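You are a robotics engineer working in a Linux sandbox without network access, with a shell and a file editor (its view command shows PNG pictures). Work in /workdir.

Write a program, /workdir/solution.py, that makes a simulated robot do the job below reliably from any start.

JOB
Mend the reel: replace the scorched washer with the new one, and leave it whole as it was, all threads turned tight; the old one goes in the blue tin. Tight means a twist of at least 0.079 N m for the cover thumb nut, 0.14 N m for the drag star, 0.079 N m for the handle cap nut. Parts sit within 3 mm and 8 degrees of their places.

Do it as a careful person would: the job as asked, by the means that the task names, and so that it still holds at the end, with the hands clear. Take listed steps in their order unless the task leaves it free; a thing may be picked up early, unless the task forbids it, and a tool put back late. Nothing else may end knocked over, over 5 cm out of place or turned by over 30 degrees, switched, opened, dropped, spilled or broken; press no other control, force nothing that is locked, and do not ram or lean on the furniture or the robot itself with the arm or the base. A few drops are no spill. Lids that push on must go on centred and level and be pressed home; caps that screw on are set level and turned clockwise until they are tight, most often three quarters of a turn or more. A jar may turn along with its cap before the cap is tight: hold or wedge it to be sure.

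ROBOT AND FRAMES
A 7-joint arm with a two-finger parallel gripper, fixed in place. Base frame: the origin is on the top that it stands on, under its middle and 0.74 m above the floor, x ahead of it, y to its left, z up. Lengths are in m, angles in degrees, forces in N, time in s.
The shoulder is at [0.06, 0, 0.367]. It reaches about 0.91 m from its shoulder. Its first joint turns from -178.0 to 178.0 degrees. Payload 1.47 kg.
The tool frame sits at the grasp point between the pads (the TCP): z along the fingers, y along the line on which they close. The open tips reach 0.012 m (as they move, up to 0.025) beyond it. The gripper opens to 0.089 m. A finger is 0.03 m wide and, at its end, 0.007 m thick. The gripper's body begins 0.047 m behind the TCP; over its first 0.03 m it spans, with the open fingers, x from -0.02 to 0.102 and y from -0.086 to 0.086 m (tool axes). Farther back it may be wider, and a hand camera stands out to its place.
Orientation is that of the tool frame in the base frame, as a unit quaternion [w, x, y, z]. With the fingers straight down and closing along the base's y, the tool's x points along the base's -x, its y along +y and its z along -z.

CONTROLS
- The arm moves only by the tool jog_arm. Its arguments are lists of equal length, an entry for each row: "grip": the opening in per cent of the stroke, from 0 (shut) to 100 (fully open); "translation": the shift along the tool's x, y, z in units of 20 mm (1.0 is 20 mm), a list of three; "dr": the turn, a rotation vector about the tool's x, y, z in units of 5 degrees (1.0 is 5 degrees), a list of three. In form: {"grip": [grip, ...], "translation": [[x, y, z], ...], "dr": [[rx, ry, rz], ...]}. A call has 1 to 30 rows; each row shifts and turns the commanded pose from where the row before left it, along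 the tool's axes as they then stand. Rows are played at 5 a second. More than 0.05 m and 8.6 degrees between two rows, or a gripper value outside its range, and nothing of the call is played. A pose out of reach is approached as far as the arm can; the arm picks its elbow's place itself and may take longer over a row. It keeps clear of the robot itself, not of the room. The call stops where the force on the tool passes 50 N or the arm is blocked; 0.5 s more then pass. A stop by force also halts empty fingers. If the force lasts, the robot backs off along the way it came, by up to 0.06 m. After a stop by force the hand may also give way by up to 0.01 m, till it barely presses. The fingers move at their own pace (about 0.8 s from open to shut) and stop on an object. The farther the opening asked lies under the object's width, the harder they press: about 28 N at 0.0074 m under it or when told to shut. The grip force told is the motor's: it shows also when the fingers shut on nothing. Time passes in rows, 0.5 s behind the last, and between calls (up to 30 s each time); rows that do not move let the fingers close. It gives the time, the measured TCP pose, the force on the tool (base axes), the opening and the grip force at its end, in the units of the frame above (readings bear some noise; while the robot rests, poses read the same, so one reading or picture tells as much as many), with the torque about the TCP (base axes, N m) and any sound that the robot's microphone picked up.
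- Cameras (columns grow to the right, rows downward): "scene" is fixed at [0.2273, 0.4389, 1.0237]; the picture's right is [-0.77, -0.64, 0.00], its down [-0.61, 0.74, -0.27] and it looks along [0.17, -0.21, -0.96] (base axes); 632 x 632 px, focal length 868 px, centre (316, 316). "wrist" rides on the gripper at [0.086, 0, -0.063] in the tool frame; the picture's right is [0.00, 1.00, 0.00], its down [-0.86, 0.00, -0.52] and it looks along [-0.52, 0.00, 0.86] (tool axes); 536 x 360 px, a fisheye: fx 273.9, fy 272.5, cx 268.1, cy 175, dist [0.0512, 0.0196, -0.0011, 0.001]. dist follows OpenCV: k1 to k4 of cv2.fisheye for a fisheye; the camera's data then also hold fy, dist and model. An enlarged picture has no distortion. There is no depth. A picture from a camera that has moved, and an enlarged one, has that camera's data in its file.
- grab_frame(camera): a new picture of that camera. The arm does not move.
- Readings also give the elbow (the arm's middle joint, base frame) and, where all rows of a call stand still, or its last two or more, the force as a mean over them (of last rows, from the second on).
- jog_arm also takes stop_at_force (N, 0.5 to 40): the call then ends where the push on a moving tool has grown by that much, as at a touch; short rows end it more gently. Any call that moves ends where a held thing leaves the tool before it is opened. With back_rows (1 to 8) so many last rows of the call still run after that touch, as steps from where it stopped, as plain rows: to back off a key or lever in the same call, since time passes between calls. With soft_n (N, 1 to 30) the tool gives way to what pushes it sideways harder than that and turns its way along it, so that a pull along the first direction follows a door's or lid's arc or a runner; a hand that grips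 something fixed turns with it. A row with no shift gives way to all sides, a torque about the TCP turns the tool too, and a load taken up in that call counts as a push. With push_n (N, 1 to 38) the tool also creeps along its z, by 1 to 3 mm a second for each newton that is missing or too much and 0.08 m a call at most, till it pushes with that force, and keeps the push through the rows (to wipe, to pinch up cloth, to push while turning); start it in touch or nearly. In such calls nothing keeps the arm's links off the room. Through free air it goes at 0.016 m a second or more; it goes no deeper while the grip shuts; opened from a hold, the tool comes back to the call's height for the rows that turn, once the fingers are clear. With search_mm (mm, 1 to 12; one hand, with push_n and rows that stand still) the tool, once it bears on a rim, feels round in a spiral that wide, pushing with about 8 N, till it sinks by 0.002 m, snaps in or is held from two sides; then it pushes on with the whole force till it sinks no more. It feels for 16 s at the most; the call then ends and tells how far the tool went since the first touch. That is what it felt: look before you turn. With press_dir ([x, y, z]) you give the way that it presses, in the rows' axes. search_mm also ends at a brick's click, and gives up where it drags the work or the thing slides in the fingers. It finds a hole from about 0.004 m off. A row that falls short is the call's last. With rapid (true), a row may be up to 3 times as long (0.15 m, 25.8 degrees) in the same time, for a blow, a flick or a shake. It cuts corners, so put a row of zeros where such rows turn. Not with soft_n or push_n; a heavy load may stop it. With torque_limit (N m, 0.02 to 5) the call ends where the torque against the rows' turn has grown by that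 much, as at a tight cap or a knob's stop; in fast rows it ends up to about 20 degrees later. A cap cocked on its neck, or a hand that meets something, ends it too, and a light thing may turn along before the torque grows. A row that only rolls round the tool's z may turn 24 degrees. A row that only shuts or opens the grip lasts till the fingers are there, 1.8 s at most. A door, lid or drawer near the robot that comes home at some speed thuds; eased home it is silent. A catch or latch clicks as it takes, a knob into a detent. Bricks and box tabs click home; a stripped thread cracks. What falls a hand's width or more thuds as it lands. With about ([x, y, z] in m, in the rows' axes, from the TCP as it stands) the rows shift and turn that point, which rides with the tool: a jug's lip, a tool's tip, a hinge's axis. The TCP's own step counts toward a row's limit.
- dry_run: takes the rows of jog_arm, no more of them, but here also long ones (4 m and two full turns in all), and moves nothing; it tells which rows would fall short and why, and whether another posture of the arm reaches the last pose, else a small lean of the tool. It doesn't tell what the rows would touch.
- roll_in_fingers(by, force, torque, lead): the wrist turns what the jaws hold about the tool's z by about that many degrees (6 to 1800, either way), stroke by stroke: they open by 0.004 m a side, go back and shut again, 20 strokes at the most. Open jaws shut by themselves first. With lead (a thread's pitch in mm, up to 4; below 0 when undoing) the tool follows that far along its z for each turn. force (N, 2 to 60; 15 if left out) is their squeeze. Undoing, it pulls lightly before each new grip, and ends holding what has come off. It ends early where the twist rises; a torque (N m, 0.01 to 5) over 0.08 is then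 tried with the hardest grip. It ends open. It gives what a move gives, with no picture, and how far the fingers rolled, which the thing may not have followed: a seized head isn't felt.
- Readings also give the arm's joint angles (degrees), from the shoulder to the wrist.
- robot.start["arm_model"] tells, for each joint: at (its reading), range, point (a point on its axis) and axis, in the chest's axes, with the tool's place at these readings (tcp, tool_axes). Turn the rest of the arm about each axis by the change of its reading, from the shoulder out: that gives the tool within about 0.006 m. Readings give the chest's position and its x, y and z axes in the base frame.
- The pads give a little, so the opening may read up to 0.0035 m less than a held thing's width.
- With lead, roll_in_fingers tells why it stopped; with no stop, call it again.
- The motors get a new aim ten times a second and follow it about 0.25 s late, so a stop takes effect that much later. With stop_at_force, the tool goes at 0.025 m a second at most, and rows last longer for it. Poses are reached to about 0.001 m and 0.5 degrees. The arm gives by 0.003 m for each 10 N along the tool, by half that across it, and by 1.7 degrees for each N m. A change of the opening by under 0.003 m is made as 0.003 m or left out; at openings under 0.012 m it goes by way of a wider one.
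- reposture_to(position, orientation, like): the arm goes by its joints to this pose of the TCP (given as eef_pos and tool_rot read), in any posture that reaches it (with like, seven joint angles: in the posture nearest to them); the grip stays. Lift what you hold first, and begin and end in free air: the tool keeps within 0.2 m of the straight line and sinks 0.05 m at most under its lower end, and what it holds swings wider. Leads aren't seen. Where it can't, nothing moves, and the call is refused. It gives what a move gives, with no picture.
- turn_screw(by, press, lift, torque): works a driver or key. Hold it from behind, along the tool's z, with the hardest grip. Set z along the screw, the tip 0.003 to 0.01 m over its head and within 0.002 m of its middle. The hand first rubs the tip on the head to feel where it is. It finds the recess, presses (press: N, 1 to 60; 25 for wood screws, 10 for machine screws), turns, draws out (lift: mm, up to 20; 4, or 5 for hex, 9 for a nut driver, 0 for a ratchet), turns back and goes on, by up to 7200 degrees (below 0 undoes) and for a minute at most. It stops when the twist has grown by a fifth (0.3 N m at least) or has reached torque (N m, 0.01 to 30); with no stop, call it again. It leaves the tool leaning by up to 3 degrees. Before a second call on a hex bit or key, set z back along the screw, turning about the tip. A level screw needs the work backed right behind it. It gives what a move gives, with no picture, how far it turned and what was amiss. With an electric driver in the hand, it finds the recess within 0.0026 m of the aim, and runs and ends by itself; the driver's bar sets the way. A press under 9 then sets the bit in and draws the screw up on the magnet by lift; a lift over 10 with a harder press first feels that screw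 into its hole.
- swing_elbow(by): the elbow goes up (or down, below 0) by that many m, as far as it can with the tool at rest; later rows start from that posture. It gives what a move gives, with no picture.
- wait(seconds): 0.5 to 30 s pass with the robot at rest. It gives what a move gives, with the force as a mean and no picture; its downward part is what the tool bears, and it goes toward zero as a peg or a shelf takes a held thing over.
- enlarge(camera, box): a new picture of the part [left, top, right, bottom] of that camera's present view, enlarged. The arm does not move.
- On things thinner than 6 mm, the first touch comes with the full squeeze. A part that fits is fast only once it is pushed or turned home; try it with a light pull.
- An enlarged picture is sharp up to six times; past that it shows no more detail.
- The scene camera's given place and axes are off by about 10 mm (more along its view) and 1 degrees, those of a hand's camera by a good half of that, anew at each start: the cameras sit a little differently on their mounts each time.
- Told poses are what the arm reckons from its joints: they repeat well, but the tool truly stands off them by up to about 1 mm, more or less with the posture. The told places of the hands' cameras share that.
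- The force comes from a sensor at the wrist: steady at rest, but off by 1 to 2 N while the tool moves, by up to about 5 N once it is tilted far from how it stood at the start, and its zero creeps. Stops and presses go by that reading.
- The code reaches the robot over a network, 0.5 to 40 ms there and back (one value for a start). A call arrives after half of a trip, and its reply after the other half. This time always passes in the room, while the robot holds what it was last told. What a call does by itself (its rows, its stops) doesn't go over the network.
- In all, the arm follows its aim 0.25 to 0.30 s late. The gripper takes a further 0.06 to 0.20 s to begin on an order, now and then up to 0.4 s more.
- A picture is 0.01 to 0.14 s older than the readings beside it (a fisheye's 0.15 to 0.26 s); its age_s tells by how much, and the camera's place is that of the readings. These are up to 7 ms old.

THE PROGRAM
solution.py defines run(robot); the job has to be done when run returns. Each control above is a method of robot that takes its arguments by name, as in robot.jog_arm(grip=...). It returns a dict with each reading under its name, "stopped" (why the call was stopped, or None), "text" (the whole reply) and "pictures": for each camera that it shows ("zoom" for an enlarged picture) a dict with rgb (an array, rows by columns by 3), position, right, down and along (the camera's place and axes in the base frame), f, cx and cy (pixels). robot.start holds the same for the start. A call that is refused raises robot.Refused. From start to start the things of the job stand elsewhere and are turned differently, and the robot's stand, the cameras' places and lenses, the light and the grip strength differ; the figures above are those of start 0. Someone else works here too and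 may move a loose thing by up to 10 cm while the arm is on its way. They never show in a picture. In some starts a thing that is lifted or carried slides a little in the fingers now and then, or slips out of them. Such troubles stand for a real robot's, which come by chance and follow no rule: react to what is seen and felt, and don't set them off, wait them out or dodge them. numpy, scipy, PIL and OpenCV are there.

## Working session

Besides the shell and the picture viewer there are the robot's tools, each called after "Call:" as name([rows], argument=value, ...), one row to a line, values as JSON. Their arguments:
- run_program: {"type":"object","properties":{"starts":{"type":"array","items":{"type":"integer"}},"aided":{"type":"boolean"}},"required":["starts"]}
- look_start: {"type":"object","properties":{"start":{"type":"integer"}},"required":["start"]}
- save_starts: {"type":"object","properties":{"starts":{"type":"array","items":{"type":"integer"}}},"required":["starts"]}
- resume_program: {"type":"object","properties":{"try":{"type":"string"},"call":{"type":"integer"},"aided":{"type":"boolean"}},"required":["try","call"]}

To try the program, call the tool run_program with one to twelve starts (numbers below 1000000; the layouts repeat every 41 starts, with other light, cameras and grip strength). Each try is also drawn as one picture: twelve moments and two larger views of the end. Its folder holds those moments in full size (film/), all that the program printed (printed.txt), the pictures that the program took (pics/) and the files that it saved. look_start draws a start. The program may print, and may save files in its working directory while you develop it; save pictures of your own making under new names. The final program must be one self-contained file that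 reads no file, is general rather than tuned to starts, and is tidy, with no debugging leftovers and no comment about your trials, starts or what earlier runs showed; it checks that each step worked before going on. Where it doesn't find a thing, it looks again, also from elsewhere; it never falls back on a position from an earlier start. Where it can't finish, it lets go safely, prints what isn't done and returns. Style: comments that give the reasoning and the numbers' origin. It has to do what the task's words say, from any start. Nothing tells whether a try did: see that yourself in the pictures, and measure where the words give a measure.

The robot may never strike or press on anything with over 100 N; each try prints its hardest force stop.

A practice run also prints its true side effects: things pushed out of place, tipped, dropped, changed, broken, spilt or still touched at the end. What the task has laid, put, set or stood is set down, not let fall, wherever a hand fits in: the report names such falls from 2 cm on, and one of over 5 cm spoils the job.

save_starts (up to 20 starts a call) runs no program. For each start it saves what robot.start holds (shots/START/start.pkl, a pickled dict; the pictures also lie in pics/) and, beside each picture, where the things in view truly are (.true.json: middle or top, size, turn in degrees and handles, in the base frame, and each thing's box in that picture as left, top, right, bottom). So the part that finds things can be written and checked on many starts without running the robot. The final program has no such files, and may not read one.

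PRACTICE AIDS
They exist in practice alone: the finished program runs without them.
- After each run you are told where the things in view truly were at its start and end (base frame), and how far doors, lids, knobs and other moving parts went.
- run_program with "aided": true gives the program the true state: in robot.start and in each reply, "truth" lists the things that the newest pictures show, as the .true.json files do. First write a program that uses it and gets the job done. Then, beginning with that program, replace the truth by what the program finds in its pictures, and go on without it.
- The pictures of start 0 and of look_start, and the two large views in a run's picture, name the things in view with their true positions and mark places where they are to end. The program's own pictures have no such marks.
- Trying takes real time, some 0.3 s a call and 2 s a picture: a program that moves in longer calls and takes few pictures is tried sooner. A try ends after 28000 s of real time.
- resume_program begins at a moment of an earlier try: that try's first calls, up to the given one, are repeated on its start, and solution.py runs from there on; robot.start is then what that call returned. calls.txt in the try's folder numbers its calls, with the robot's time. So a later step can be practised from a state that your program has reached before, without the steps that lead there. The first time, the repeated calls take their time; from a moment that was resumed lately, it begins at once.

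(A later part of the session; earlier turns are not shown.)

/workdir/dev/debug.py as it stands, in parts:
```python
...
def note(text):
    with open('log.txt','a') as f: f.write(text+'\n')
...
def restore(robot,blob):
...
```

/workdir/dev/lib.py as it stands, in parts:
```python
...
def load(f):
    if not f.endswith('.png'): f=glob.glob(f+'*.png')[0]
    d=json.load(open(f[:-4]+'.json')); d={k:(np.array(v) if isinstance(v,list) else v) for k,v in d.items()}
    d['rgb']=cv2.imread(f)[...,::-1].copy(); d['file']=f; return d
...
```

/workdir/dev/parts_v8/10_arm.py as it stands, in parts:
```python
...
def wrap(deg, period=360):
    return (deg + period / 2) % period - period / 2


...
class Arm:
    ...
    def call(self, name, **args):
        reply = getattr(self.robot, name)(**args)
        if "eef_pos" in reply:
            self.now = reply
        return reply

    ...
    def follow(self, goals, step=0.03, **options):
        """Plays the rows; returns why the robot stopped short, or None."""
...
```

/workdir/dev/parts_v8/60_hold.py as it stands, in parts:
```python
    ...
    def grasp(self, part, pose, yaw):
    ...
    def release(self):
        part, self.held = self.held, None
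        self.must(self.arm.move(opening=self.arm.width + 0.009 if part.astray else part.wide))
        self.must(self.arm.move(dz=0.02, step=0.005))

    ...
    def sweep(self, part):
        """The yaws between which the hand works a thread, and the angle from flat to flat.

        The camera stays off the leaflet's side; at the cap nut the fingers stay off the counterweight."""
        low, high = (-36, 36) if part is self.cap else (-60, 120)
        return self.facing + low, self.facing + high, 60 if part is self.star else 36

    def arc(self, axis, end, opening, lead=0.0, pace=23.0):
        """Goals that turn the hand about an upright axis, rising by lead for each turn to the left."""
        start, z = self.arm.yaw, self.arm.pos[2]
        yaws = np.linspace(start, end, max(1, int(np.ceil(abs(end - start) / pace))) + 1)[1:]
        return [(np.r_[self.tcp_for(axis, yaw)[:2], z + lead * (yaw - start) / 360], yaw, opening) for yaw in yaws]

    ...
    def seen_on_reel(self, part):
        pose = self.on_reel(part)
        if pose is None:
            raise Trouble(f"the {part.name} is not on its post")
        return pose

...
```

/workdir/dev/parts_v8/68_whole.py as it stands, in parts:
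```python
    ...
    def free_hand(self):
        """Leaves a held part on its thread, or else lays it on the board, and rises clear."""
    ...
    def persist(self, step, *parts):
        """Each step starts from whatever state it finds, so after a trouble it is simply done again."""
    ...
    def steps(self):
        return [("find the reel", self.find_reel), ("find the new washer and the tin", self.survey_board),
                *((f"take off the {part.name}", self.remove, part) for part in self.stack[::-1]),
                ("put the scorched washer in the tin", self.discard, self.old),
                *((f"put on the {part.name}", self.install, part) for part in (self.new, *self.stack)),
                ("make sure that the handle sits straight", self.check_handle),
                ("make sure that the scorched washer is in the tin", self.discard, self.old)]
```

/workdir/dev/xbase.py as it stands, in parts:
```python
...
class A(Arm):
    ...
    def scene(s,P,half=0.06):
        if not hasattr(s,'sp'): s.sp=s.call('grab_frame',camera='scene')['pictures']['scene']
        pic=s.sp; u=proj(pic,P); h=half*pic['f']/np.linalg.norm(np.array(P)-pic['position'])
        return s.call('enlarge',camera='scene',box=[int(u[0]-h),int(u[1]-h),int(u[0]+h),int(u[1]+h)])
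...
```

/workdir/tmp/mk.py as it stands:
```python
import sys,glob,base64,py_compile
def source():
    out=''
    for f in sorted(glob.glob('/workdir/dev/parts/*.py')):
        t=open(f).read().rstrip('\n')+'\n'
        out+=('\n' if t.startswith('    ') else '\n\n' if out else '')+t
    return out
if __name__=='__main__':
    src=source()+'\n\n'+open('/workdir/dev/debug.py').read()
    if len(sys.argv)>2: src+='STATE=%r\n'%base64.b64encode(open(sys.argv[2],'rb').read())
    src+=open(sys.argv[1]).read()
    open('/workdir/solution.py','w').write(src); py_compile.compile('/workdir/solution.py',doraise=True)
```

Call:
run_program(starts=[85,94,95,96,97,98,99,100,101,102,103,104])

```text
start 85: the program ran to its end; ended at 1472 s after 722 calls; force stops 0; side effects: none; picture: runs/052_start85/film.png
truly, at the start (base frame, m): new washer middle [0.39, 0.04, 0.033], turned 180.0 degrees; reel side cover middle [0.56, -0.075, 0.103], turned 180.0 degrees; drag sleeve middle [0.533, -0.075, 0.112], turned -180.0 degrees; reel handle middle [0.516, -0.075, 0.159], turned 180.0 degrees; cover thumb nut middle [0.582, -0.039, 0.112], turned 180.0 degrees; drag star middle [0.533, -0.075, 0.129], turned 180.0 degrees; handle cap nut middle [0.533, -0.075, 0.151], turned 180.0 degrees; tin top [0.26, 0.04, 0.022], turned -180.0 degrees; reel leaflet middle [0.481, -0.333, 0.133], turned 172.0 degrees; blue fishing t-shirt middle [0.041, -0.305, 0.035], its own corners (two of the hem, then the upper outer ends) [[0.122, -0.31, 0.002], [0.046, -0.328, 0.001], [0.025, -0.207, 0.001], [0.102, -0.378, 0.003]], the middle of its top edge [-0.051, -0.252, 0.002], 17% lying open; trolling reel frame middle [0.56, -0.077, 0.086], turned 180.0 degrees
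truly, at the end (base frame, m): reel side cover middle [0.56, -0.074, 0.102], turned 177.0 degrees; drag sleeve middle [0.533, -0.074, 0.112], turned 176.0 degrees; reel handle middle [0.516, -0.073, 0.159], turned 177.0 degrees; cover thumb nut middle [0.583, -0.04, 0.112], turned 163.0 degrees; drag star middle [0.533, -0.073, 0.129], turned -5.0 degrees; handle cap nut middle [0.533, -0.073, 0.151], turned 164.0 degrees; scorched washer middle [0.261, 0.042, 0.025], turned -178.0 degrees; tin top [0.26, 0.041, 0.022], turned -180.0 degrees; blue tin middle [0.26, 0.041, 0.029], turned -180.0 degrees; trolling reel frame middle [0.559, -0.077, 0.086], turned 177.0 degrees; reel project board middle [0.56, -0.034, 0.018], turned 180.0 degrees
The reel is mended.

start 94: the program ran to its end; ended at 1610 s after 788 calls; force stops 0; side effects: none; picture: runs/052_start94/film.png
truly, at the start (base frame, m): new washer middle [0.248, 0.304, 0.033], turned -135.0 degrees; reel side cover middle [0.449, 0.343, 0.103], turned -135.0 degrees; drag sleeve middle [0.43, 0.324, 0.112], turned -135.0 degrees; reel handle middle [0.418, 0.312, 0.159], turned -135.0 degrees; cover thumb nut middle [0.439, 0.384, 0.112], turned -135.0 degrees; cover thumb nut middle [0.49, 0.333, 0.112], turned -135.0 degrees; drag star middle [0.43, 0.324, 0.129], turned -135.0 degrees; handle cap nut middle [0.43, 0.324, 0.151], turned -135.0 degrees; tin top [0.156, 0.212, 0.022], turned -135.0 degrees; blue tin middle [0.156, 0.212, 0.029], turned -135.0 degrees
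truly, at the end (base frame, m): reel side cover middle [0.448, 0.343, 0.103], turned -138.0 degrees; reel handle middle [0.416, 0.313, 0.159], turned -138.0 degrees; cover thumb nut middle [0.441, 0.384, 0.112], turned -151.0 degrees; cover thumb nut middle [0.489, 0.33, 0.112], turned -150.0 degrees; drag star middle [0.429, 0.324, 0.129], turned 41.0 degrees; handle cap nut middle [0.429, 0.324, 0.151], turned -167.0 degrees; scorched washer middle [0.163, 0.22, 0.025], turned -135.0 degrees; tin top [0.155, 0.213, 0.022], turned -135.0 degrees; blue tin middle [0.155, 0.213, 0.029], turned -135.0 degrees; trolling reel frame middle [0.45, 0.341, 0.086], turned -138.0 degrees; reel project board middle [0.421, 0.371, 0.018], turned -135.0 degrees
the cover is no longer where it was
the handle slipped out of the fingers
the handle fell back on its post
The reel is mended.

start 95: the program ran to its end; ended at 1522 s after 721 calls; force stops 0; side effects: none; picture: runs/052_start95/film.png
truly, at the start (base frame, m): new washer middle [0.269, -0.283, 0.033], turned 135.0 degrees; reel side cover middle [0.308, -0.484, 0.103], turned 135.0 degrees; drag sleeve middle [0.289, -0.465, 0.112], turned 135.0 degrees; reel handle middle [0.277, -0.453, 0.159], turned 135.0 degrees; cover thumb nut middle [0.349, -0.474, 0.112], turned 135.0 degrees; cover thumb nut middle [0.298, -0.525, 0.112], turned 135.0 degrees; drag star middle [0.289, -0.465, 0.129], turned 135.0 degrees; handle cap nut middle [0.289, -0.465, 0.151], turned 135.0 degrees; tin top [0.177, -0.191, 0.022], turned 135.0 degrees; trolling reel frame middle [0.306, -0.486, 0.086], turned 135.0 degrees; reel project board middle [0.336, -0.456, 0.018], turned 135.0 degrees; blue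 tin middle [0.177, -0.191, 0.029], turned 135.0 degrees
truly, at the end (base frame, m): reel side cover middle [0.309, -0.485, 0.103], turned 137.0 degrees; drag sleeve middle [0.289, -0.467, 0.112], turned 135.0 degrees; reel handle middle [0.277, -0.455, 0.159], turned 135.0 degrees; cover thumb nut middle [0.349, -0.474, 0.112], turned 123.0 degrees; cover thumb nut middle [0.3, -0.526, 0.112], turned 126.0 degrees; drag star middle [0.289, -0.467, 0.129], turned -164.0 degrees; handle cap nut middle [0.289, -0.467, 0.151], turned 114.0 degrees; scorched washer middle [0.178, -0.192, 0.025], turned 135.0 degrees; tin top [0.177, -0.191, 0.022], turned 135.0 degrees; blue tin middle [0.177, -0.191, 0.029], turned 135.0 degrees; trolling reel frame middle [0.307, -0.487, 0.086], turned 137.0 degrees; reel project board middle [0.336, -0.456, 0.018], turned 135.0 degrees; reel leaflet middle [0.069, -0.637, 0.133], turned 122.0 degrees
the handle slipped out of the fingers
the drag star slipped out of the fingers
The reel is mended.

start 96: the program ran to its end; ended at 1503 s after 761 calls; force stops 0; side effects: none; picture: runs/052_start96/film.png
truly, at the start (base frame, m): new washer middle [0.269, -0.283, 0.033], turned 135.0 degrees; reel side cover middle [0.308, -0.484, 0.103], turned 135.0 degrees; drag sleeve middle [0.289, -0.465, 0.112], turned 135.0 degrees; reel handle middle [0.277, -0.453, 0.159], turned 135.0 degrees; cover thumb nut middle [0.349, -0.474, 0.112], turned 135.0 degrees; cover thumb nut middle [0.298, -0.525, 0.112], turned 135.0 degrees; drag star middle [0.289, -0.465, 0.129], turned 135.0 degrees; handle cap nut middle [0.289, -0.465, 0.151], turned 135.0 degrees; tin top [0.177, -0.191, 0.022], turned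 135.0 degrees; blue tin middle [0.177, -0.191, 0.029], turned 135.0 degrees; trolling reel frame middle [0.306, -0.486, 0.086], turned 135.0 degrees; reel project board middle [0.336, -0.456, 0.018], turned 135.0 degrees
truly, at the end (base frame, m): reel side cover middle [0.308, -0.484, 0.103], turned 131.0 degrees; drag sleeve middle [0.29, -0.463, 0.112], turned 118.0 degrees; reel handle middle [0.279, -0.45, 0.159], turned 130.0 degrees; cover thumb nut middle [0.349, -0.477, 0.112], turned 119.0 degrees; cover thumb nut middle [0.294, -0.524, 0.112], turned 122.0 degrees; drag star middle [0.29, -0.463, 0.129], turned -49.0 degrees; handle cap nut middle [0.29, -0.463, 0.151], turned 104.0 degrees; scorched washer middle [0.177, -0.193, 0.025], turned 134.0 degrees; tin top [0.176, -0.192, 0.022], turned 135.0 degrees; blue tin middle [0.176, -0.192, 0.029], turned 135.0 degrees; trolling reel frame middle [0.306, -0.485, 0.086], turned 130.0 degrees; reel project board middle [0.336, -0.456, 0.018], turned 135.0 degrees
The reel is mended.

start 97: the program ran to its end; ended at 1589 s after 780 calls; force stops 0; side effects: none; picture: runs/052_start97/film.png
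truly, at the start (base frame, m): new washer middle [0.01, 0.39, 0.033], turned -90.0 degrees; reel side cover middle [0.125, 0.56, 0.103], turned -90.0 degrees; drag sleeve middle [0.125, 0.533, 0.112], turned -90.0 degrees; reel handle middle [0.125, 0.516, 0.159], turned -90.0 degrees; cover thumb nut middle [0.089, 0.582, 0.112], turned -90.0 degrees; cover thumb nut middle [0.161, 0.582, 0.112], turned -90.0 degrees; drag star middle [0.125, 0.533, 0.129], turned -90.0 degrees; handle cap nut middle [0.125, 0.533, 0.151], turned -90.0 degrees; tin top [0.01, 0.26, 0.022], turned -90.0 degrees; reel leaflet middle [0.396, 0.477, 0.133], turned -91.0 degrees; blue fishing t-shirt middle [0.355, 0.041, 0.035], its own corners (two of the hem, then the upper outer ends) [[0.36, 0.122, 0.002], [0.378, 0.046, 0.001], [0.257, 0.025, 0.001], [0.428, 0.102, 0.003]], the middle of its top edge [0.302, -0.051, 0.002], 17% lying open; blue tin middle [0.01, 0.26, 0.029], turned -90.0 degrees; trolling reel frame middle [0.127, 0.56, 0.086], turned -90.0 degrees
truly, at the end (base frame, m): reel side cover middle [0.126, 0.558, 0.103], turned -83.0 degrees; reel handle middle [0.132, 0.515, 0.159], turned -84.0 degrees; cover thumb nut middle [0.088, 0.576, 0.112], turned -111.0 degrees; cover thumb nut middle [0.159, 0.585, 0.112], turned -94.0 degrees; drag star middle [0.13, 0.532, 0.129], turned 96.0 degrees; handle cap nut middle [0.13, 0.532, 0.151], turned -35.0 degrees; scorched washer middle [0.01, 0.259, 0.025], turned -79.0 degrees; tin top [0.01, 0.26, 0.022], turned -90.0 degrees; blue tin middle [0.01, 0.26, 0.029], turned -90.0 degrees; trolling reel frame middle [0.128, 0.559, 0.086], turned -83.0 degrees; reel project board middle [0.085, 0.56, 0.018],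 turned -90.0 degrees
the scorched washer slipped out of the fingers
the scorched washer fell back on its post
The reel is mended.

start 98: the program ran to its end; ended at 1469 s after 713 calls; force stops 0; side effects: none; picture: runs/052_start98/film.png
truly, at the start (base frame, m): new washer middle [0.39, -0.01, 0.033], turned 180.0 degrees; reel side cover middle [0.56, -0.125, 0.103], turned 180.0 degrees; drag sleeve middle [0.533, -0.125, 0.112], turned -180.0 degrees; reel handle middle [0.516, -0.125, 0.159], turned 180.0 degrees; cover thumb nut middle [0.582, -0.089, 0.112], turned 180.0 degrees; cover thumb nut middle [0.582, -0.161, 0.112], turned 180.0 degrees; drag star middle [0.533, -0.125, 0.129], turned 180.0 degrees; handle cap nut middle [0.533, -0.125, 0.151], turned 180.0 degrees; tin top [0.337, 0.064, 0.022], turned -2.0 degrees
truly, at the end (base frame, m): reel side cover middle [0.558, -0.126, 0.103], turned 179.0 degrees; drag sleeve middle [0.532, -0.125, 0.112], turned 179.0 degrees; reel handle middle [0.515, -0.125, 0.159], turned 178.0 degrees; cover thumb nut middle [0.582, -0.09, 0.112], turned 167.0 degrees; cover thumb nut middle [0.58, -0.162, 0.112], turned 166.0 degrees; drag star middle [0.532, -0.125, 0.129], turned -3.0 degrees; handle cap nut middle [0.532, -0.125, 0.151], turned -129.0 degrees; scorched washer middle [0.335, 0.052, 0.025], turned -92.0 degrees; tin top [0.336, 0.064, 0.022], turned -2.0 degrees; blue tin middle [0.336, 0.064, 0.029], turned -2.0 degrees; trolling reel frame middle [0.559, -0.128, 0.086], turned 179.0 degrees; reel project board middle [0.559, -0.085, 0.018], turned 180.0 degrees
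The reel is mended.

start 99: the program ran to its end; ended at 1531 s after 759 calls; force stops 0; side effects: none; picture: runs/052_start99/film.png
truly, at the start (base frame, m): new washer middle [0.01, 0.39, 0.033], turned -90.0 degrees; reel side cover middle [0.125, 0.56, 0.103], turned -90.0 degrees; drag sleeve middle [0.125, 0.533, 0.112], turned -90.0 degrees; reel handle middle [0.125, 0.516, 0.159], turned -90.0 degrees; cover thumb nut middle [0.089, 0.582, 0.112], turned -90.0 degrees; cover thumb nut middle [0.161, 0.582, 0.112], turned -90.0 degrees; drag star middle [0.125, 0.533, 0.129], turned -90.0 degrees; handle cap nut middle [0.125, 0.533, 0.151], turned -90.0 degrees; tin top [0.01, 0.26, 0.022], turned -90.0 degrees; trolling reel frame middle [0.127, 0.56, 0.086], turned -90.0 degrees; reel leaflet middle [0.376, 0.484, 0.133], turned -95.0 degrees; reel project board middle [0.085, 0.56, 0.018], turned -90.0 degrees; blue tin middle [0.01, 0.26, 0.029], turned -90.0 degrees
truly, at the end (base frame, m): reel side cover middle [0.125, 0.561, 0.103], turned -95.0 degrees; reel handle middle [0.122, 0.517, 0.159], turned -95.0 degrees; cover thumb nut middle [0.091, 0.586, 0.112], turned -106.0 degrees; cover thumb nut middle [0.163, 0.58, 0.112], turned -106.0 degrees; drag star middle [0.123, 0.534, 0.129], turned 86.0 degrees; handle cap nut middle [0.123, 0.534, 0.151], turned -129.0 degrees; scorched washer middle [0.009, 0.26, 0.025], turned -89.0 degrees; tin top [0.01, 0.26, 0.022], turned -90.0 degrees; blue tin middle [0.01, 0.26, 0.029], turned -90.0 degrees; trolling reel frame middle [0.127, 0.561, 0.086], turned -95.0 degrees; reel project board middle [0.085, 0.56, 0.018], turned -90.0 degrees
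the cover has slid in the fingers
the handle slipped out of the fingers
The reel is mended.

start 100: the program ran to its end; ended at 1569 s after 755 calls; force stops 0; side effects: none; picture: runs/052_start100/film.png
truly, at the start (base frame, m): new washer middle [0.269, -0.283, 0.033], turned 135.0 degrees; reel side cover middle [0.308, -0.484, 0.103], turned 135.0 degrees; drag sleeve middle [0.289, -0.465, 0.112], turned 135.0 degrees; reel handle middle [0.277, -0.453, 0.159], turned 135.0 degrees; cover thumb nut middle [0.349, -0.474, 0.112], turned 135.0 degrees; cover thumb nut middle [0.298, -0.525, 0.112], turned 135.0 degrees; drag star middle [0.289, -0.465, 0.129], turned 135.0 degrees; handle cap nut middle [0.289, -0.465, 0.151], turned 135.0 degrees; tin top [0.177, -0.191, 0.022], turned 135.0 degrees; trolling reel frame middle [0.306, -0.486, 0.086], turned 135.0 degrees; reel leaflet middle [0.109, -0.691, 0.133], turned 124.0 degrees; reel project board middle [0.336, -0.456, 0.018], turned 135.0 degrees; blue tin middle [0.177, -0.191, 0.029], turned 135.0 degrees
truly, at the end (base frame, m): reel side cover middle [0.308, -0.484, 0.103], turned 130.0 degrees; drag sleeve middle [0.29, -0.464, 0.112], turned 129.0 degrees; reel handle middle [0.279, -0.451, 0.159], turned 130.0 degrees; cover thumb nut middle [0.349, -0.477, 0.112], turned 120.0 degrees; cover thumb nut middle [0.294, -0.524, 0.112], turned 121.0 degrees; drag star middle [0.29, -0.464, 0.129], turned 70.0 degrees; handle cap nut middle [0.29, -0.464, 0.151], turned 101.0 degrees; scorched washer middle [0.178, -0.192, 0.025], turned 135.0 degrees; tin top [0.177, -0.191, 0.022], turned 135.0 degrees; blue tin middle [0.177, -0.191, 0.029], turned 135.0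 degrees; trolling reel frame middle [0.306, -0.485, 0.086], turned 131.0 degrees; reel project board middle [0.337, -0.456, 0.018], turned 135.0 degrees
the cover is no longer where it was
the drag star slipped out of the fingers
The reel is mended.

start 101: the program ran to its end; ended at 1503 s after 735 calls; force stops 0; side effects: none; picture: runs/052_start101/film.png
truly, at the start (base frame, m): new washer middle [0.269, -0.283, 0.033], turned 135.0 degrees; reel side cover middle [0.308, -0.484, 0.103], turned 135.0 degrees; drag sleeve middle [0.289, -0.465, 0.112], turned 135.0 degrees; reel handle middle [0.277, -0.453, 0.159], turned 135.0 degrees; cover thumb nut middle [0.349, -0.474, 0.112], turned 135.0 degrees; cover thumb nut middle [0.298, -0.525, 0.112], turned 135.0 degrees; drag star middle [0.289, -0.465, 0.129], turned 135.0 degrees; handle cap nut middle [0.289, -0.465, 0.151], turned 135.0 degrees; tin top [0.177, -0.191, 0.022], turned 135.0 degrees; reel leaflet middle [0.169, -0.727, 0.133], turned 132.0 degrees; trolling reel frame middle [0.306, -0.486, 0.086], turned 135.0 degrees
truly, at the end (base frame, m): reel side cover middle [0.308, -0.483, 0.103], turned 129.0 degrees; drag sleeve middle [0.291, -0.462, 0.112], turned 128.0 degrees; reel handle middle [0.281, -0.448, 0.159], turned 128.0 degrees; cover thumb nut middle [0.349, -0.478, 0.112], turned 108.0 degrees; drag star middle [0.291, -0.462, 0.129], turned 129.0 degrees; handle cap nut middle [0.291, -0.462, 0.151], turned 72.0 degrees; scorched washer middle [0.177, -0.191, 0.025], turned 135.0 degrees; tin top [0.177, -0.191, 0.022], turned 135.0 degrees; blue tin middle [0.177, -0.191, 0.029], turned 135.0 degrees; trolling reel frame middle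 [0.306, -0.484, 0.086], turned 128.0 degrees; reel project board middle [0.336, -0.456, 0.018], turned 135.0 degrees
The reel is mended.

start 102: the program ran to its end; ended at 1606 s after 790 calls; force stops 0; side effects: none; picture: runs/052_start102/film.png
truly, at the start (base frame, m): new washer middle [0.269, -0.283, 0.033], turned 135.0 degrees; reel side cover middle [0.308, -0.484, 0.103], turned 135.0 degrees; drag sleeve middle [0.289, -0.465, 0.112], turned 135.0 degrees; reel handle middle [0.277, -0.453, 0.159], turned 135.0 degrees; cover thumb nut middle [0.349, -0.474, 0.112], turned 135.0 degrees; cover thumb nut middle [0.298, -0.525, 0.112], turned 135.0 degrees; drag star middle [0.289, -0.465, 0.129], turned 135.0 degrees; handle cap nut middle [0.289, -0.465, 0.151], turned 135.0 degrees; tin top [0.177, -0.191, 0.022], turned 135.0 degrees; reel leaflet middle [0.156, -0.716, 0.133], turned 129.0 degrees; trolling reel frame middle [0.306, -0.486, 0.086], turned 135.0 degrees
truly, at the end (base frame, m): reel side cover middle [0.307, -0.484, 0.103], turned 134.0 degrees; drag sleeve middle [0.288, -0.465, 0.112], turned 134.0 degrees; reel handle middle [0.276, -0.453, 0.159], turned 133.0 degrees; cover thumb nut middle [0.348, -0.475, 0.112], turned 158.0 degrees; drag star middle [0.288, -0.465, 0.129], turned -46.0 degrees; handle cap nut middle [0.288, -0.465, 0.151], turned 115.0 degrees; scorched washer middle [0.177, -0.193, 0.025], turned 134.0 degrees; tin top [0.177, -0.191, 0.022], turned 135.0 degrees; blue tin middle [0.177, -0.191, 0.029], turned 135.0 degrees; trolling reel frame middle [0.305, -0.486, 0.086], turned 134.0 degrees; reel project board middle [0.336, -0.456, 0.018], turned 135.0 degrees
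the cover thumb nut is no longer where it was
the cover thumb nut had to be moved to make room for the fingers
The reel is mended.

start 103: the program ran to its end; ended at 1428 s after 710 calls; force stops 0; side effects: none; picture: runs/052_start103/film.png
truly, at the start (base frame, m): new washer middle [0.269, -0.283, 0.033], turned 135.0 degrees; reel side cover middle [0.308, -0.484, 0.103], turned 135.0 degrees; reel handle middle [0.277, -0.453, 0.159], turned 135.0 degrees; cover thumb nut middle [0.349, -0.474, 0.112], turned 135.0 degrees; cover thumb nut middle [0.298, -0.525, 0.112], turned 135.0 degrees; drag star middle [0.289, -0.465, 0.129], turned 135.0 degrees; handle cap nut middle [0.289, -0.465, 0.151], turned 135.0 degrees; tin top [0.177, -0.191, 0.022], turned 135.0 degrees; blue tin middle [0.177, -0.191, 0.029], turned 135.0 degrees; trolling reel frame middle [0.306, -0.486, 0.086], turned 135.0 degrees; reel project board middle [0.336, -0.456, 0.018], turned 135.0 degrees
truly, at the end (base frame, m): reel side cover middle [0.307, -0.483, 0.103], turned 140.0 degrees; drag sleeve middle [0.287, -0.466, 0.112], turned 140.0 degrees; reel handle middle [0.274, -0.455, 0.159], turned 140.0 degrees; cover thumb nut middle [0.348, -0.47, 0.112], turned 128.0 degrees; cover thumb nut middle [0.301, -0.525, 0.112], turned 131.0 degrees; drag star middle [0.287, -0.466, 0.129], turned -40.0 degrees; handle cap nut middle [0.287, -0.466, 0.151], turned 117.0 degrees; scorched washer middle [0.177, -0.192, 0.025], turned 135.0 degrees; tin top [0.177, -0.191, 0.022], turned 135.0 degrees; blue tin middle [0.177, -0.191, 0.029], turned 135.0 degrees; trolling reel frame middle [0.306, -0.485, 0.086], turned 140.0 degrees; reel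 project board middle [0.336, -0.456, 0.018], turned 135.0 degrees
The reel is mended.

start 104: the program ran to its end; ended at 1489 s after 739 calls; force stops 0; side effects: none; picture: runs/052_start104/film.png
truly, at the start (base frame, m): new washer middle [0.269, -0.283, 0.033], turned 135.0 degrees; reel side cover middle [0.308, -0.484, 0.103], turned 135.0 degrees; reel handle middle [0.277, -0.453, 0.159], turned 135.0 degrees; cover thumb nut middle [0.349, -0.474, 0.112], turned 135.0 degrees; cover thumb nut middle [0.298, -0.525, 0.112], turned 135.0 degrees; drag star middle [0.289, -0.465, 0.129], turned 135.0 degrees; handle cap nut middle [0.289, -0.465, 0.151], turned 135.0 degrees; tin top [0.177, -0.191, 0.022], turned 135.0 degrees; blue tin middle [0.177, -0.191, 0.029], turned 135.0 degrees; trolling reel frame middle [0.306, -0.486, 0.086], turned 135.0 degrees; reel project board middle [0.336, -0.456, 0.018], turned 135.0 degrees
truly, at the end (base frame, m): reel side cover middle [0.308, -0.485, 0.102], turned 127.0 degrees; drag sleeve middle [0.291, -0.463, 0.112], turned 126.0 degrees; reel handle middle [0.281, -0.45, 0.159], turned 126.0 degrees; cover thumb nut middle [0.349, -0.481, 0.112], turned 113.0 degrees; cover thumb nut middle [0.291, -0.524, 0.112], turned 117.0 degrees; drag star middle [0.291, -0.463, 0.129], turned -54.0 degrees; handle cap nut middle [0.291, -0.463, 0.151], turned 100.0 degrees; scorched washer middle [0.177, -0.192, 0.025], turned 135.0 degrees; tin top [0.177, -0.191, 0.022], turned 135.0 degrees; blue tin middle [0.177, -0.191, 0.029], turned 135.0 degrees; trolling reel frame middle [0.306, -0.486, 0.086], turned 127.0 degrees; reel project board middle [0.336, -0.456, 0.018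], turned 135.0 degrees
the cover thumb nut is no longer where it was
The reel is mended.
```

View /workdir/runs/052_start104/film.png

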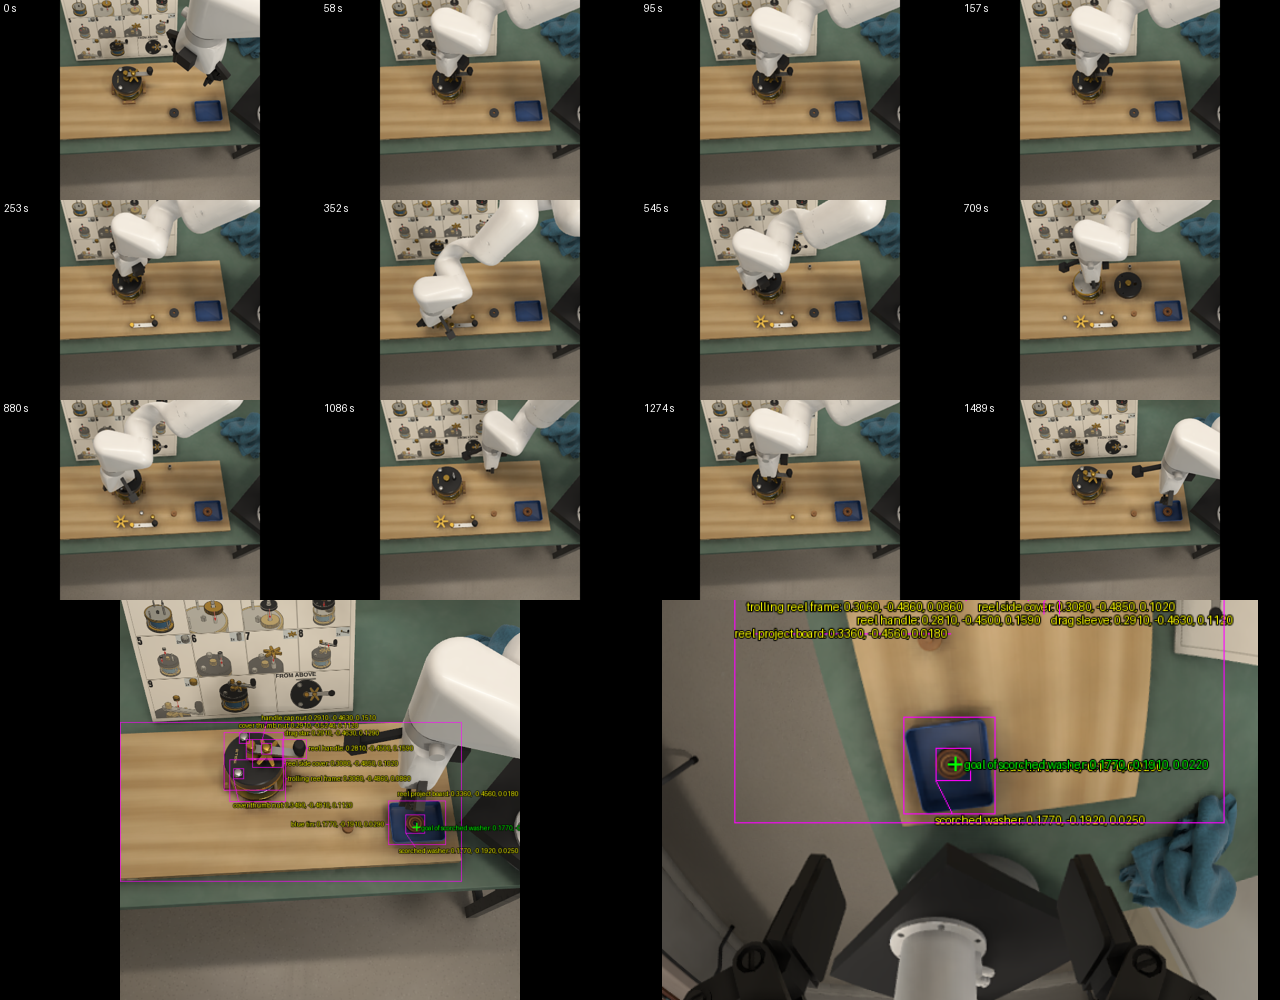

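```bash
cd /workdir && ls runs/052_start104 runs/052_start104/film; grep -n -i "torque" runs/052_start104/calls.txt | tail -12 | cut -c1-330; tail -5 runs/052_start104/calls.txt | cut -c1-250
```

```text
runs/052_start104:
calls.txt
film
film.png
pics
printed.txt
solution.py

runs/052_start104/film:
00_0s.png
01_58s.png
02_95s.png
03_157s.png
04_253s.png
05_352s.png
06_545s.png
07_709s.png
08_880s.png
09_1086s.png
10_1274s.png
11_1489s.png
735 1483.9 s enlarge
736 1485.3 s jog_arm
737 1486.4 s jog_arm
738 1486.9 s enlarge
739 1489.3 s jog_arm
```

```bash
cd /workdir && grep "saved s1[0-9]\|^== " runs/049_start82/log.txt | tail -20 && cat > dev/r9.py <<'EOF'
def measure(job,part):
    arm=job.arm
    pose=job.seen_on_reel(part); low,high,flat=job.sweep(part); y0=high-40
    y0+=wrap(pose[3]-y0,part.period) if part.period else 0
    job.grasp(part,pose,y0); z=job.arm.call('wait',seconds=1)['wrist_torque'][2]; out=[]
    for k in range(14):
        arm.follow(job.arc(pose,y0+k+1,0)); out.append(round(arm.call('wait',seconds=0.6)['wrist_torque'][2]-z,2))
    note(f"MEASURE undo {part.name}: {out}")
    out=[]
    for k in range(22):
        arm.follow(job.arc(pose,y0+13-k,0)); out.append(round(arm.call('wait',seconds=0.6)['wrist_torque'][2]-z,2))
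        if abs(out[-1])>part.tight+0.02 and k>3: break
    note(f"MEASURE redo {part.name}: {out}")
    job.release()
@guarded
def run(robot):
    job=restore(robot,STATE); job.free_hand()
    for i in range(job._step,18):
        name,step,part=job.steps()[i]; note(f"== {i} {name}"); job.persist(step,part)
        if part.tight: measure(job,part)
EOF
python3 tmp/mk.py dev/r9.py runs/049_start82/state_s12.pkl
```

```text
== 9 put the scorched washer in the tin
[saved s10 at call 338]
== 10 put on the new washer
[saved s11 at call 363]
== 11 put on the cover
[saved s12 at call 388]
== 12 put on the cover thumb nut
[saved s13 at call 445]
== 13 put on the cover thumb nut
[saved s14 at call 502]
== 14 put on the sleeve
[saved s15 at call 526]
== 15 put on the drag star
[saved s16 at call 583]
== 16 put on the handle
[saved s17 at call 607]
== 17 put on the handle cap nut
[saved s18 at call 696]
== 18 make sure that the scorched washer is in the tin
[saved s19 at call 701]
```

Call:
resume_program(try="049_start82", call=388)

```text
start 82: the program ran to its end; ended at 1766 s after 633 calls; force stops 0; side effects: none; picture: runs/053_start82/film.png
truly, at the start (base frame, m): new washer middle [0.283, 0.269, 0.033], turned -135.0 degrees; reel side cover middle [0.484, 0.307, 0.103], turned -135.0 degrees; drag sleeve middle [0.465, 0.288, 0.112], turned -135.0 degrees; reel handle middle [0.453, 0.276, 0.159], turned -135.0 degrees; cover thumb nut middle [0.475, 0.348, 0.112], turned -135.0 degrees; cover thumb nut middle [0.525, 0.298, 0.112], turned -135.0 degrees; drag star middle [0.465, 0.288, 0.129], turned -135.0 degrees; handle cap nut middle [0.465, 0.288, 0.151], turned -135.0 degrees; tin top [0.191, 0.177, 0.022], turned -135.0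 degrees; trolling reel frame middle [0.486, 0.306, 0.086], turned -135.0 degrees; reel leaflet middle [0.641, 0.067, 0.133], turned -146.0 degrees; reel project board middle [0.456, 0.336, 0.018], turned -135.0 degrees; blue tin middle [0.191, 0.177, 0.029], turned -135.0 degrees
truly, at the end (base frame, m): reel side cover middle [0.484, 0.307, 0.103], turned -144.0 degrees; reel handle middle [0.448, 0.281, 0.159], turned -145.0 degrees; cover thumb nut middle [0.481, 0.348, 0.112], turned -172.0 degrees; cover thumb nut middle [0.523, 0.29, 0.112], turned -144.0 degrees; drag star middle [0.462, 0.291, 0.129], turned 35.0 degrees; handle cap nut middle [0.462, 0.291, 0.151], turned 167.0 degrees; scorched washer middle [0.192, 0.179, 0.025], turned -135.0 degrees; tin top [0.19, 0.177, 0.022], turned -135.0 degrees; trolling reel frame middle [0.485, 0.305, 0.086], turned -144.0 degrees; reel project board middle [0.456, 0.336, 0.018], turned -135.0 degrees; reel leaflet middle [0.641, 0.067, 0.133], turned -146.0 degrees; blue tin middle [0.19, 0.177, 0.029], turned -135.0 degrees
```

```bash
cd /workdir && grep "MEASURE\|TROUBLE\|Error" runs/053_start82/log.txt; grep -B3 "^reel" runs/053_start82/log.txt | grep "  do " | cut -c1-140; python3 tmp/final.py
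```

```text
MEASURE undo cover thumb nut: [-0.04, -0.04, -0.04, -0.04, -0.03, -0.04, -0.03, -0.03, 0.01, -0.02, -0.03, 0.0, -0.02, 0.0]
MEASURE redo cover thumb nut: [0.03, 0.03, 0.06, 0.04, 0.02, 0.04, 0.05, 0.02, 0.03, 0.01, 0.05, 0.03, 0.03, 0.04, 0.07, 0.02, 0.03, 0.01, 0.02, 0.04, 0.06, 0.07]
MEASURE undo cover thumb nut: [-0.02, -0.03, -0.02, -0.02, -0.03, -0.03, -0.01, -0.03, -0.02, -0.01, -0.01, 0.0, -0.01, -0.01]
MEASURE redo cover thumb nut: [0.02, 0.01, 0.02, 0.03, 0.02, 0.02, -0.02, 0.02, 0.02, 0.0, 0.0, 0.0, 0.01, 0.0, 0.01, -0.03, 0.01, 0.01, 0.0, 0.01, 0.02, 0.03]
MEASURE undo drag star: [-0.17, -0.17, -0.14, -0.17, -0.27, -0.25, -0.25, -0.24, -0.27, -0.25, -0.27, -0.25, -0.22, -0.24]
MEASURE redo drag star: [-0.02, 0.15, 0.16, 0.19, 0.19, 0.12, 0.15, 0.09, 0.14, 0.1, 0.21, 0.18, 0.21, 0.19, 0.2, 0.22, 0.32]
MEASURE undo handle cap nut: [-0.02, -0.03, -0.02, -0.02, -0.02, -0.02, -0.01, -0.02, -0.01, -0.02, -0.01, -0.02, -0.02, -0.01]
MEASURE redo handle cap nut: [0.01, 0.04, 0.03, 0.03, 0.02, 0.02, 0.01, 0.03, 0.02, 0.01, 0.0, -0.01, -0.03, -0.04, -0.01, -0.01, 0.01, 0.02, 0.04, 0.03, 0.03, 0.03]
  do 6.00 False c=433 t=886 p=(-22.3,-35.8) foot=106.2 e=(-0.4,0.6,0.7) yaw=-60.3 w=15.2 F=(-0.1,-1.6,2.5) Tz=0.02 
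  do 6.06 True c=435 t=892 p=(-22.4,-35.4) foot=106.4 e=(0.0,0.0,0.0) yaw=97.4 w=15.2 F=(0.4,-0.4,0.2) Tz=-0.07 
  do 6.07 True c=437 t=894 p=(-22.2,-36.2) foot=106.2 e=(0.0,0.0,0.0) yaw=95.7 w=15.2 F=(0.6,-0.4,0.6) Tz=-0.08 
  do 6.00 False c=575 t=1104 p=(-21.8,37.2) foot=105.8 e=(0.3,0.9,0.3) yaw=-60.3 w=15.2 F=(-0.0,2.2,0.1) Tz=0.05 
  do 6.05 True c=577 t=1110 p=(-22.2,36.0) foot=106.1 e=(0.0,0.0,0.0) yaw=103.1 w=15.2 F=(0.8,-0.4,-0.1) Tz=-0.1 
  do 6.05 True c=579 t=1112 p=(-22.3,36.1) foot=106.0 e=(0.0,0.0,0.0) yaw=101.0 w=15.2 F=(0.3,-0.2,-0.1) Tz=-0.06 
  do 6.00 False c=737 t=1368 p=(26.4,-0.4) foot=123.8 e=(-0.5,-0.7,0.3) yaw=-59.4 w=50.0 F=(-1.0,-2.8,-0.1) Tz=0.24 
  do 6.01 True c=739 t=1373 p=(26.9,-1.1) foot=124.2 e=(0.0,0.0,0.0) yaw=117.1 w=50.0 F=(0.4,-0.3,0.5) Tz=-0.17 
  do 6.02 True c=741 t=1377 p=(26.4,-1.8) foot=124.1 e=(0.0,0.0,0.0) yaw=112.6 w=50.0 F=(0.8,-0.2,-0.4) Tz=-0.03 
  do 6.00 False c=925 t=1665 p=(30.3,-2.0) foot=144.1 e=(-0.2,0.7,0.3) yaw=-36.0 w=15.2 F=(-0.3,0.1,0.1) Tz=0.01 
  do 6.04 True c=927 t=1670 p=(30.9,1.0) foot=143.4 e=(0.0,0.0,0.0) yaw=21.7 w=15.2 F=(0.5,-1.0,0.1) Tz=-0.13 
  do 6.05 True c=929 t=1673 p=(30.9,0.7) foot=143.7 e=(0.0,0.0,0.0) yaw=18.5 w=15.2 F=(1.3,-0.8,-0.2) Tz=-0.11 
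undefined set()
1924 lines; over 120: []
```

```bash
cd /workdir && ls dev tmp | head -150 | tr '\n' ' '; ls runs | tr '\n' ' ' | cut -c1-1500; grep -l "torque" dev/*.py tmp/*.py | tr '\n' ' '; grep -h "undo 0\.[0-9] \|undo 1\.[0-2]" runs/049_start8[2-3]/log.txt | cut -c1-150 | head -24
```

```text
dev: base.py debug.py ds.py ds2.py ds3.py ds4.py e1.py e2.py e3.py e4.py e5.py e6.py e7.py e8.py e9.py fit1.py fit2.py lib.py off.py parts parts_v1 parts_v2 parts_v3 parts_v4 parts_v5 parts_v6 parts_v6b parts_v7 parts_v8 r1.py r2.py r3.py r3b.py r4.py r5.py r6.py r7.py r8.py r9.py t1.py t2.py t3.py t4.py t5.py vis0.py x1.py x2.py xbase.py  tmp: __pycache__ a.png acc.py d1.py d10.py d2.py d3.py d4.py d5.py d6.py d7.py d8.py d9.py ds34.pkl e1.py e10.py e11.py e12.py e13.py e14.py e15.py e2.py e3.py e4.py e5.py e50.py e51.py e6.py e7.py e8.py e9.py falls.py final.py final_out.py h0.png h00.png h01.png h02.png h1.png h2.png h3.png h900.png h901.png h902.png hpose.npy last.sh lay.py lg.sh mk.py mkx.sh mont.py ov.py ov0.png ov1.png park.py st.py st2.py sub.py t1.py 002_start1 005_start39 006_start39 007_start39 008_start13 009_start13 010_start13 011_start0 011_start13 011_start15 011_start16 011_start24 011_start29 011_start37 011_start8 012_start13 012_start15 012_start16 012_start8 013_start13 014_start13 015_start13 016_start13 017_start13 017_start15 017_start16 017_start37 018_start13 018_start16 018_start37 019_start37 020_start16 021_start0 022_start0 022_start16 023_start0 023_start13 023_start8 024_start1 024_start34 024_start37 024_start8 025_start1 025_start8 026_start7 026_start8 027_start43 027_start44 027_start45 027_start46 027_start47 027_start48 027_start49 027_start57 028_start0 028_start1 028_start12 028_start13 028_start15 028_start2 028_start3 028_start34 028_start37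 028_start5 028_start7 028_start8 029_start58 029_start59 029_start60 029_start61 029_start62 029_start63 029_start64 029_start65 029_start66 029_start67 029_start68 029_start69 030_start8 031_start8 032_start8 033_start0 033_start1 033_start10 033_start11 033_start12 033_start2 033_start3 033_start4 033_start5 033_start6 033_start7 033_start9 034_start0 034_start1 034_start10 034_start11 034_start12 034_start2 034_start3 034_start4 034_start5 034_start6 034_start7 034_start9 035_start6 036_start1 037_start7 038_start4 039_start0 040_start0 041_start70 041_start71 041_start72 041_start73 041_start74 041_start75 041_start76 041_start77 041_start78 041_start79 041_start80 041_start81 042_start77 043_start13 043_start14 043_start15 043_start16 043_start17 
dev/base.py dev/debug.py dev/e2.py dev/e3.py dev/r4.py dev/r9.py dev/x2.py dev/xbase.py tmp/e1.py tmp/e15.py tmp/final_out.py   undo 0.2 False c=30 t=61 p=(30.6,2.6) foot=143.3 e=(-0.1,0.9,0.0) yaw=36.2 w=15.2 F=(0.0,1.6,0.1) Tz=-0.01 
  undo 0.4 False c=32 t=65 p=(30.9,2.6) foot=143.0 e=(0.3,0.7,-0.5) yaw=36.1 w=15.2 F=(2.1,1.5,0.5) Tz=0.02 
  undo 0.6 False c=34 t=69 p=(30.9,2.6) foot=144.0 e=(0.2,0.7,0.3) yaw=36.2 w=15.2 F=(0.8,1.1,0.9) Tz=0.01 
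  undo 0.8 False c=36 t=73 p=(30.8,2.4) foot=143.5 e=(0.1,0.6,-0.4) yaw=36.1 w=15.2 F=(0.7,1.3,0.9) Tz=0.01 
  undo 1.0 False c=38 t=77 p=(30.5,2.2) foot=144.0 e=(-0.2,0.4,-0.1) yaw=36.1 w=15.2 F=(-0.5,1.3,0.5) Tz=0.01 
  undo 1.2 False c=40 t=81 p=(30.8,2.6) foot=144.1 e=(0.1,0.7,-0.2) yaw=36.1 w=15.2 F=(0.7,1.1,0.2) Tz=0.01 
  undo 0.5 False c=207 t=416 p=(-22.8,36.5) foot=106.2 e=(-0.9,0.8,0.0) yaw=120.1 w=16.0 F=(-1.3,2.4,0.4) Tz=0.01 
  undo 1.0 False c=209 t=422 p=(-22.5,36.2) foot=106.5 e=(-0.6,0.5,-0.2) yaw=120.6 w=16.0 F=(-2.1,2.2,0.4) Tz=0.02 
  undo 0.5 False c=255 t=524 p=(-22.3,-35.8) foot=106.1 e=(-0.7,0.3,-0.2) yaw=120.3 w=16.0 F=(-1.7,2.2,0.3) Tz=0.0 
  undo 1.0 False c=257 t=530 p=(-22.3,-35.3) foot=106.5 e=(-0.7,0.7,-0.3) yaw=120.2 w=16.0 F=(-1.8,1.7,-0.1) Tz=0.02 
  undo 0.2 False c=30 t=60 p=(30.4,1.8) foot=143.4 e=(-0.0,-0.5,-0.2) yaw=36.1 w=15.1 F=(-1.3,-1.6,-0.2) Tz=0.02 
  undo 0.4 False c=32 t=64 p=(30.3,1.9) foot=144.0 e=(-0.2,-0.3,0.2) yaw=36.3 w=15.1 F=(-1.3,-1.3,0.0) Tz=0.01 
  undo 0.6 False c=34 t=68 p=(30.5,1.8) foot=143.9 e=(0.1,-0.4,-0.1) yaw=36.1 w=15.1 F=(-1.7,-1.7,-0.1) Tz=0.02 
  undo 0.8 False c=36 t=73 p=(30.3,2.0) foot=144.2 e=(-0.1,-0.2,-0.0) yaw=36.1 w=15.1 F=(0.4,-2.0,0.9) Tz=0.03 
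  undo 1.0 False c=38 t=77 p=(30.5,2.0) foot=144.6 e=(0.2,-0.2,0.2) yaw=36.2 w=15.1 F=(-1.0,-1.4,-0.2) Tz=0.01 
  undo 1.2 False c=40 t=81 p=(30.1,1.6) foot=144.7 e=(-0.3,-0.6,0.1) yaw=36.4 w=15.1 F=(-1.2,-2.5,-0.4) Tz=0.03 
  undo 0.6 False c=134 t=255 p=(27.7,-0.6) foot=124.7 e=(0.9,-0.2,-0.1) yaw=120.1 w=49.9 F=(2.5,-0.7,1.0) Tz=-0.02 
  undo 1.1 False c=136 t=262 p=(27.1,-0.2) foot=125.6 e=(0.3,0.3,0.3) yaw=119.9 w=49.9 F=(-0.6,0.4,-0.3) Tz=-0.02 
  undo 0.5 False c=202 t=408 p=(-21.6,35.3) foot=105.4 e=(0.4,-0.2,0.0) yaw=120.1 w=16.1 F=(2.1,-1.5,0.9) Tz=0.03 
  undo 1.0 False c=204 t=414 p=(-21.5,35.4) foot=106.0 e=(0.4,-0.2,0.1) yaw=119.9 w=16.1 F=(2.1,-1.1,0.8) Tz=0.02 
  undo 0.5 False c=249 t=513 p=(-21.7,-36.8) foot=106.2 e=(0.2,-0.4,-0.5) yaw=120.4 w=16.1 F=(-2.0,-2.6,-0.7) Tz=0.02 
  undo 1.0 False c=251 t=519 p=(-22.1,-36.2) foot=107.0 e=(-0.2,0.2,-0.2) yaw=120.0 w=16.1 F=(-0.5,-0.3,-0.7) Tz=0.0 
```

```bash
cd /workdir && cat dev/r4.py | head -50; echo ------; cat dev/x2.py | head -60; grep -l "r4\|MEASURE\|twist" runs/*/log.txt 2>/dev/null | head; ls runs/01[34]_start13 | head -40
```

```text
def txt(r):
    skip=('t','eef_pos','tool_rot','ft_force','wrist_torque','width','finger_force','joint angles','elbow','chest position','chest axes',"joints allow a turn about the tool's z of",'mean force')
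    return ' | '.join(l for l in r['text'].split('\n') if l.split(':')[0] not in skip)
@guarded
def run(robot):
    job=Job(robot); arm=job.arm; job.find_reel(); job.survey_board()
    floor=job.tin.pose
    d=unit(floor[:2]-PIVOT)
    job.travel(np.r_[PIVOT+d*0.3,0.2],job.facing)
    note(f"tin r {radius_of(floor)} facing {job.facing} dir {np.degrees(np.arctan2(d[1],d[0]))}")
    for r in (0.15,0.18,0.21,0.235,0.25,0.265,0.28):
        line=f"r={r} "
        for wr in (0.22,0.235,0.25,0.265,0.28,0.3):
            if wr<r and wr!=0.22: continue
            lean=np.arcsin(max(0,wr-r)/0.247)
            R=Rotation.from_rotvec([-d[1]*lean,d[0]*lean,0]).as_matrix()@fingers_down(job.facing)
            tr=[arm.rot.T@(np.r_[PIVOT+d*r,0.2]-arm.pos)/0.02, R.T@[0,0,-0.155]/0.02]
            dr=[np.degrees(Rotation.from_matrix(arm.rot.T@R).as_rotvec())/5,np.zeros(3)]
            rep=robot.dry_run(grip=[50,50],translation=[t.tolist() for t in tr],dr=[t.tolist() for t in dr])
            note(f"r={r} wr={wr} lean={np.degrees(lean):.0f} {list(rep.keys()) if r==0.15 and wr==0.22 else ''} {rep['text'][:260]!r}")
    part=job.cap
    job.take_off(part)
    job.lay_down()
    seat=job.seat_of(part); job.pick_up(part)
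    for off in ((1.3,0),(0,2),(-2.5,0),(0,0)):
        s=seat+mm(*off,0)
        job.travel(job.tcp_for(np.r_[s[:2],part.post[2]+0.004],job.facing),job.facing)
        job.feel_to(part.seat[2]-job.hold[2]-0.003,2.5,0.001); show(job,f'down {off}')
        r=arm.call('jog_arm',grip=[0]*3,translation=[[0,0,0]]*3,dr=[[0,0,0]]*3,push_n=6,search_mm=4)
        show(job,'search'); note(repr(r['stopped'])+txt(r))
        job.settle(); show(job,'settled')
        p0=arm.measured()[0]
        arm.pos=arm.measured()[0]
        arm.move(dz=0.012,step=0.003); job.settle(); show(job,'up')
        arm.pos,arm.rot=arm.measured()
        job.between_fingers(part,within(np.r_[arm.measured()[0],arm.yaw],job.hold))
------
@guarded
def run(robot):
    job=restore(robot,STATE); _cap[0]=_calls[0]+30; job.free_hand()
    oc=Arm.call
    def call(self,name,**k):
        r=oc(self,name,**k)
        if name=='jog_arm': note(f"{len(k['grip'])} rows {np.sum(k['translation'],0)*20} {np.sum(k['dr'],0)*5} -> {r['eef_pos']} {r['ft_force']} {r['wrist_torque']} {r['joint angles']} {r['stopped']}")
        return r
    Arm.call=call
    try: job.discard(job.old)
    except Trouble as t: note(str(t))
runs/021_start0/log.txt
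runs/022_start0/log.txt
runs/022_start16/log.txt
runs/053_start82/log.txt
runs/013_start13:
calls.txt
film
film.png
pics
printed.txt
solution.py

runs/014_start13:
calls.txt
film
film.png
pics
printed.txt
solution.py
```

```bash
cd /workdir && grep -h "twist\|MEASURE" runs/021_start0/log.txt runs/022_start*/log.txt | head -5 | cut -c1-200; grep "saved s[0-9] " runs/049_start82/log.txt; ls shots | head -3; python3 - <<'EOF'
import json,glob
f=sorted(glob.glob('/workdir/shots/*/pics/*scene.true.json'))[0]
d=json.load(open(f)); print(json.dumps(d)[:900])
EOF
```

```text
    twist_test(job,job.star,0,45)
  File "solution.py", line 1011, in twist_test
    twist_test(job,job.cap,(0.04,0.06,0.08,0.1,0.12,0.14,0.2),(0.04,0.04,0.06,0.08,0.1,0.12,0.14,0.16,0.2,0.25,0.3,0.4))
  File "solution.py", line 1036, in twist_test
    twist_test(job,job.star,(0.08,0.12,0.16,0.2,0.25,0.3),(0.06,0.06,0.1,0.14,0.18,0.22,0.26,0.3,0.35,0.4,0.5,0.6,0.8))
[saved s1 at call 12]
[saved s2 at call 20]
[saved s3 at call 106]
[saved s4 at call 123]
[saved s5 at call 180]
[saved s6 at call 197]
[saved s7 at call 245]
[saved s8 at call 292]
[saved s9 at call 309]
0
1
10
{"time_s": 0.0, "things": [{"name": "new washer", "centre": [0.283, 0.269, 0.033], "size": [0.036, 0.036, 0.006], "yaw": -135.0, "tilt": 0, "foot_top_z": [0.03, 0.036], "box": [349, 393, 380, 424]}, {"name": "reel side cover", "centre": [0.484, 0.307, 0.103], "size": [0.108, 0.108, 0.037], "yaw": -135.0, "tilt": 0, "foot_top_z": [0.084, 0.121], "box": [158, 263, 256, 360]}, {"name": "drag sleeve", "centre": [0.465, 0.288, 0.112], "size": [0.014, 0.013, 0.024], "yaw": -135.0, "tilt": 0, "foot_top_z": [0.1, 0.124]}, {"name": "reel handle", "centre": [0.453, 0.276, 0.159], "size": [0.105, 0.023, 0.042], "yaw": -135.0, "tilt": 0, "foot_top_z":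 [0.138, 0.18], "box": [193, 274, 292, 307]}, {"name": "cover thumb nut", "centre": [0.475, 0.348, 0.112], "size": [0.016, 0.015, 0.013], "yaw": -135.0, "tilt": 0, "foot_top_z": [0.106, 0.119], "box": [179, 331, 195, 348]}, {"name": "cover thumb nut", "
```

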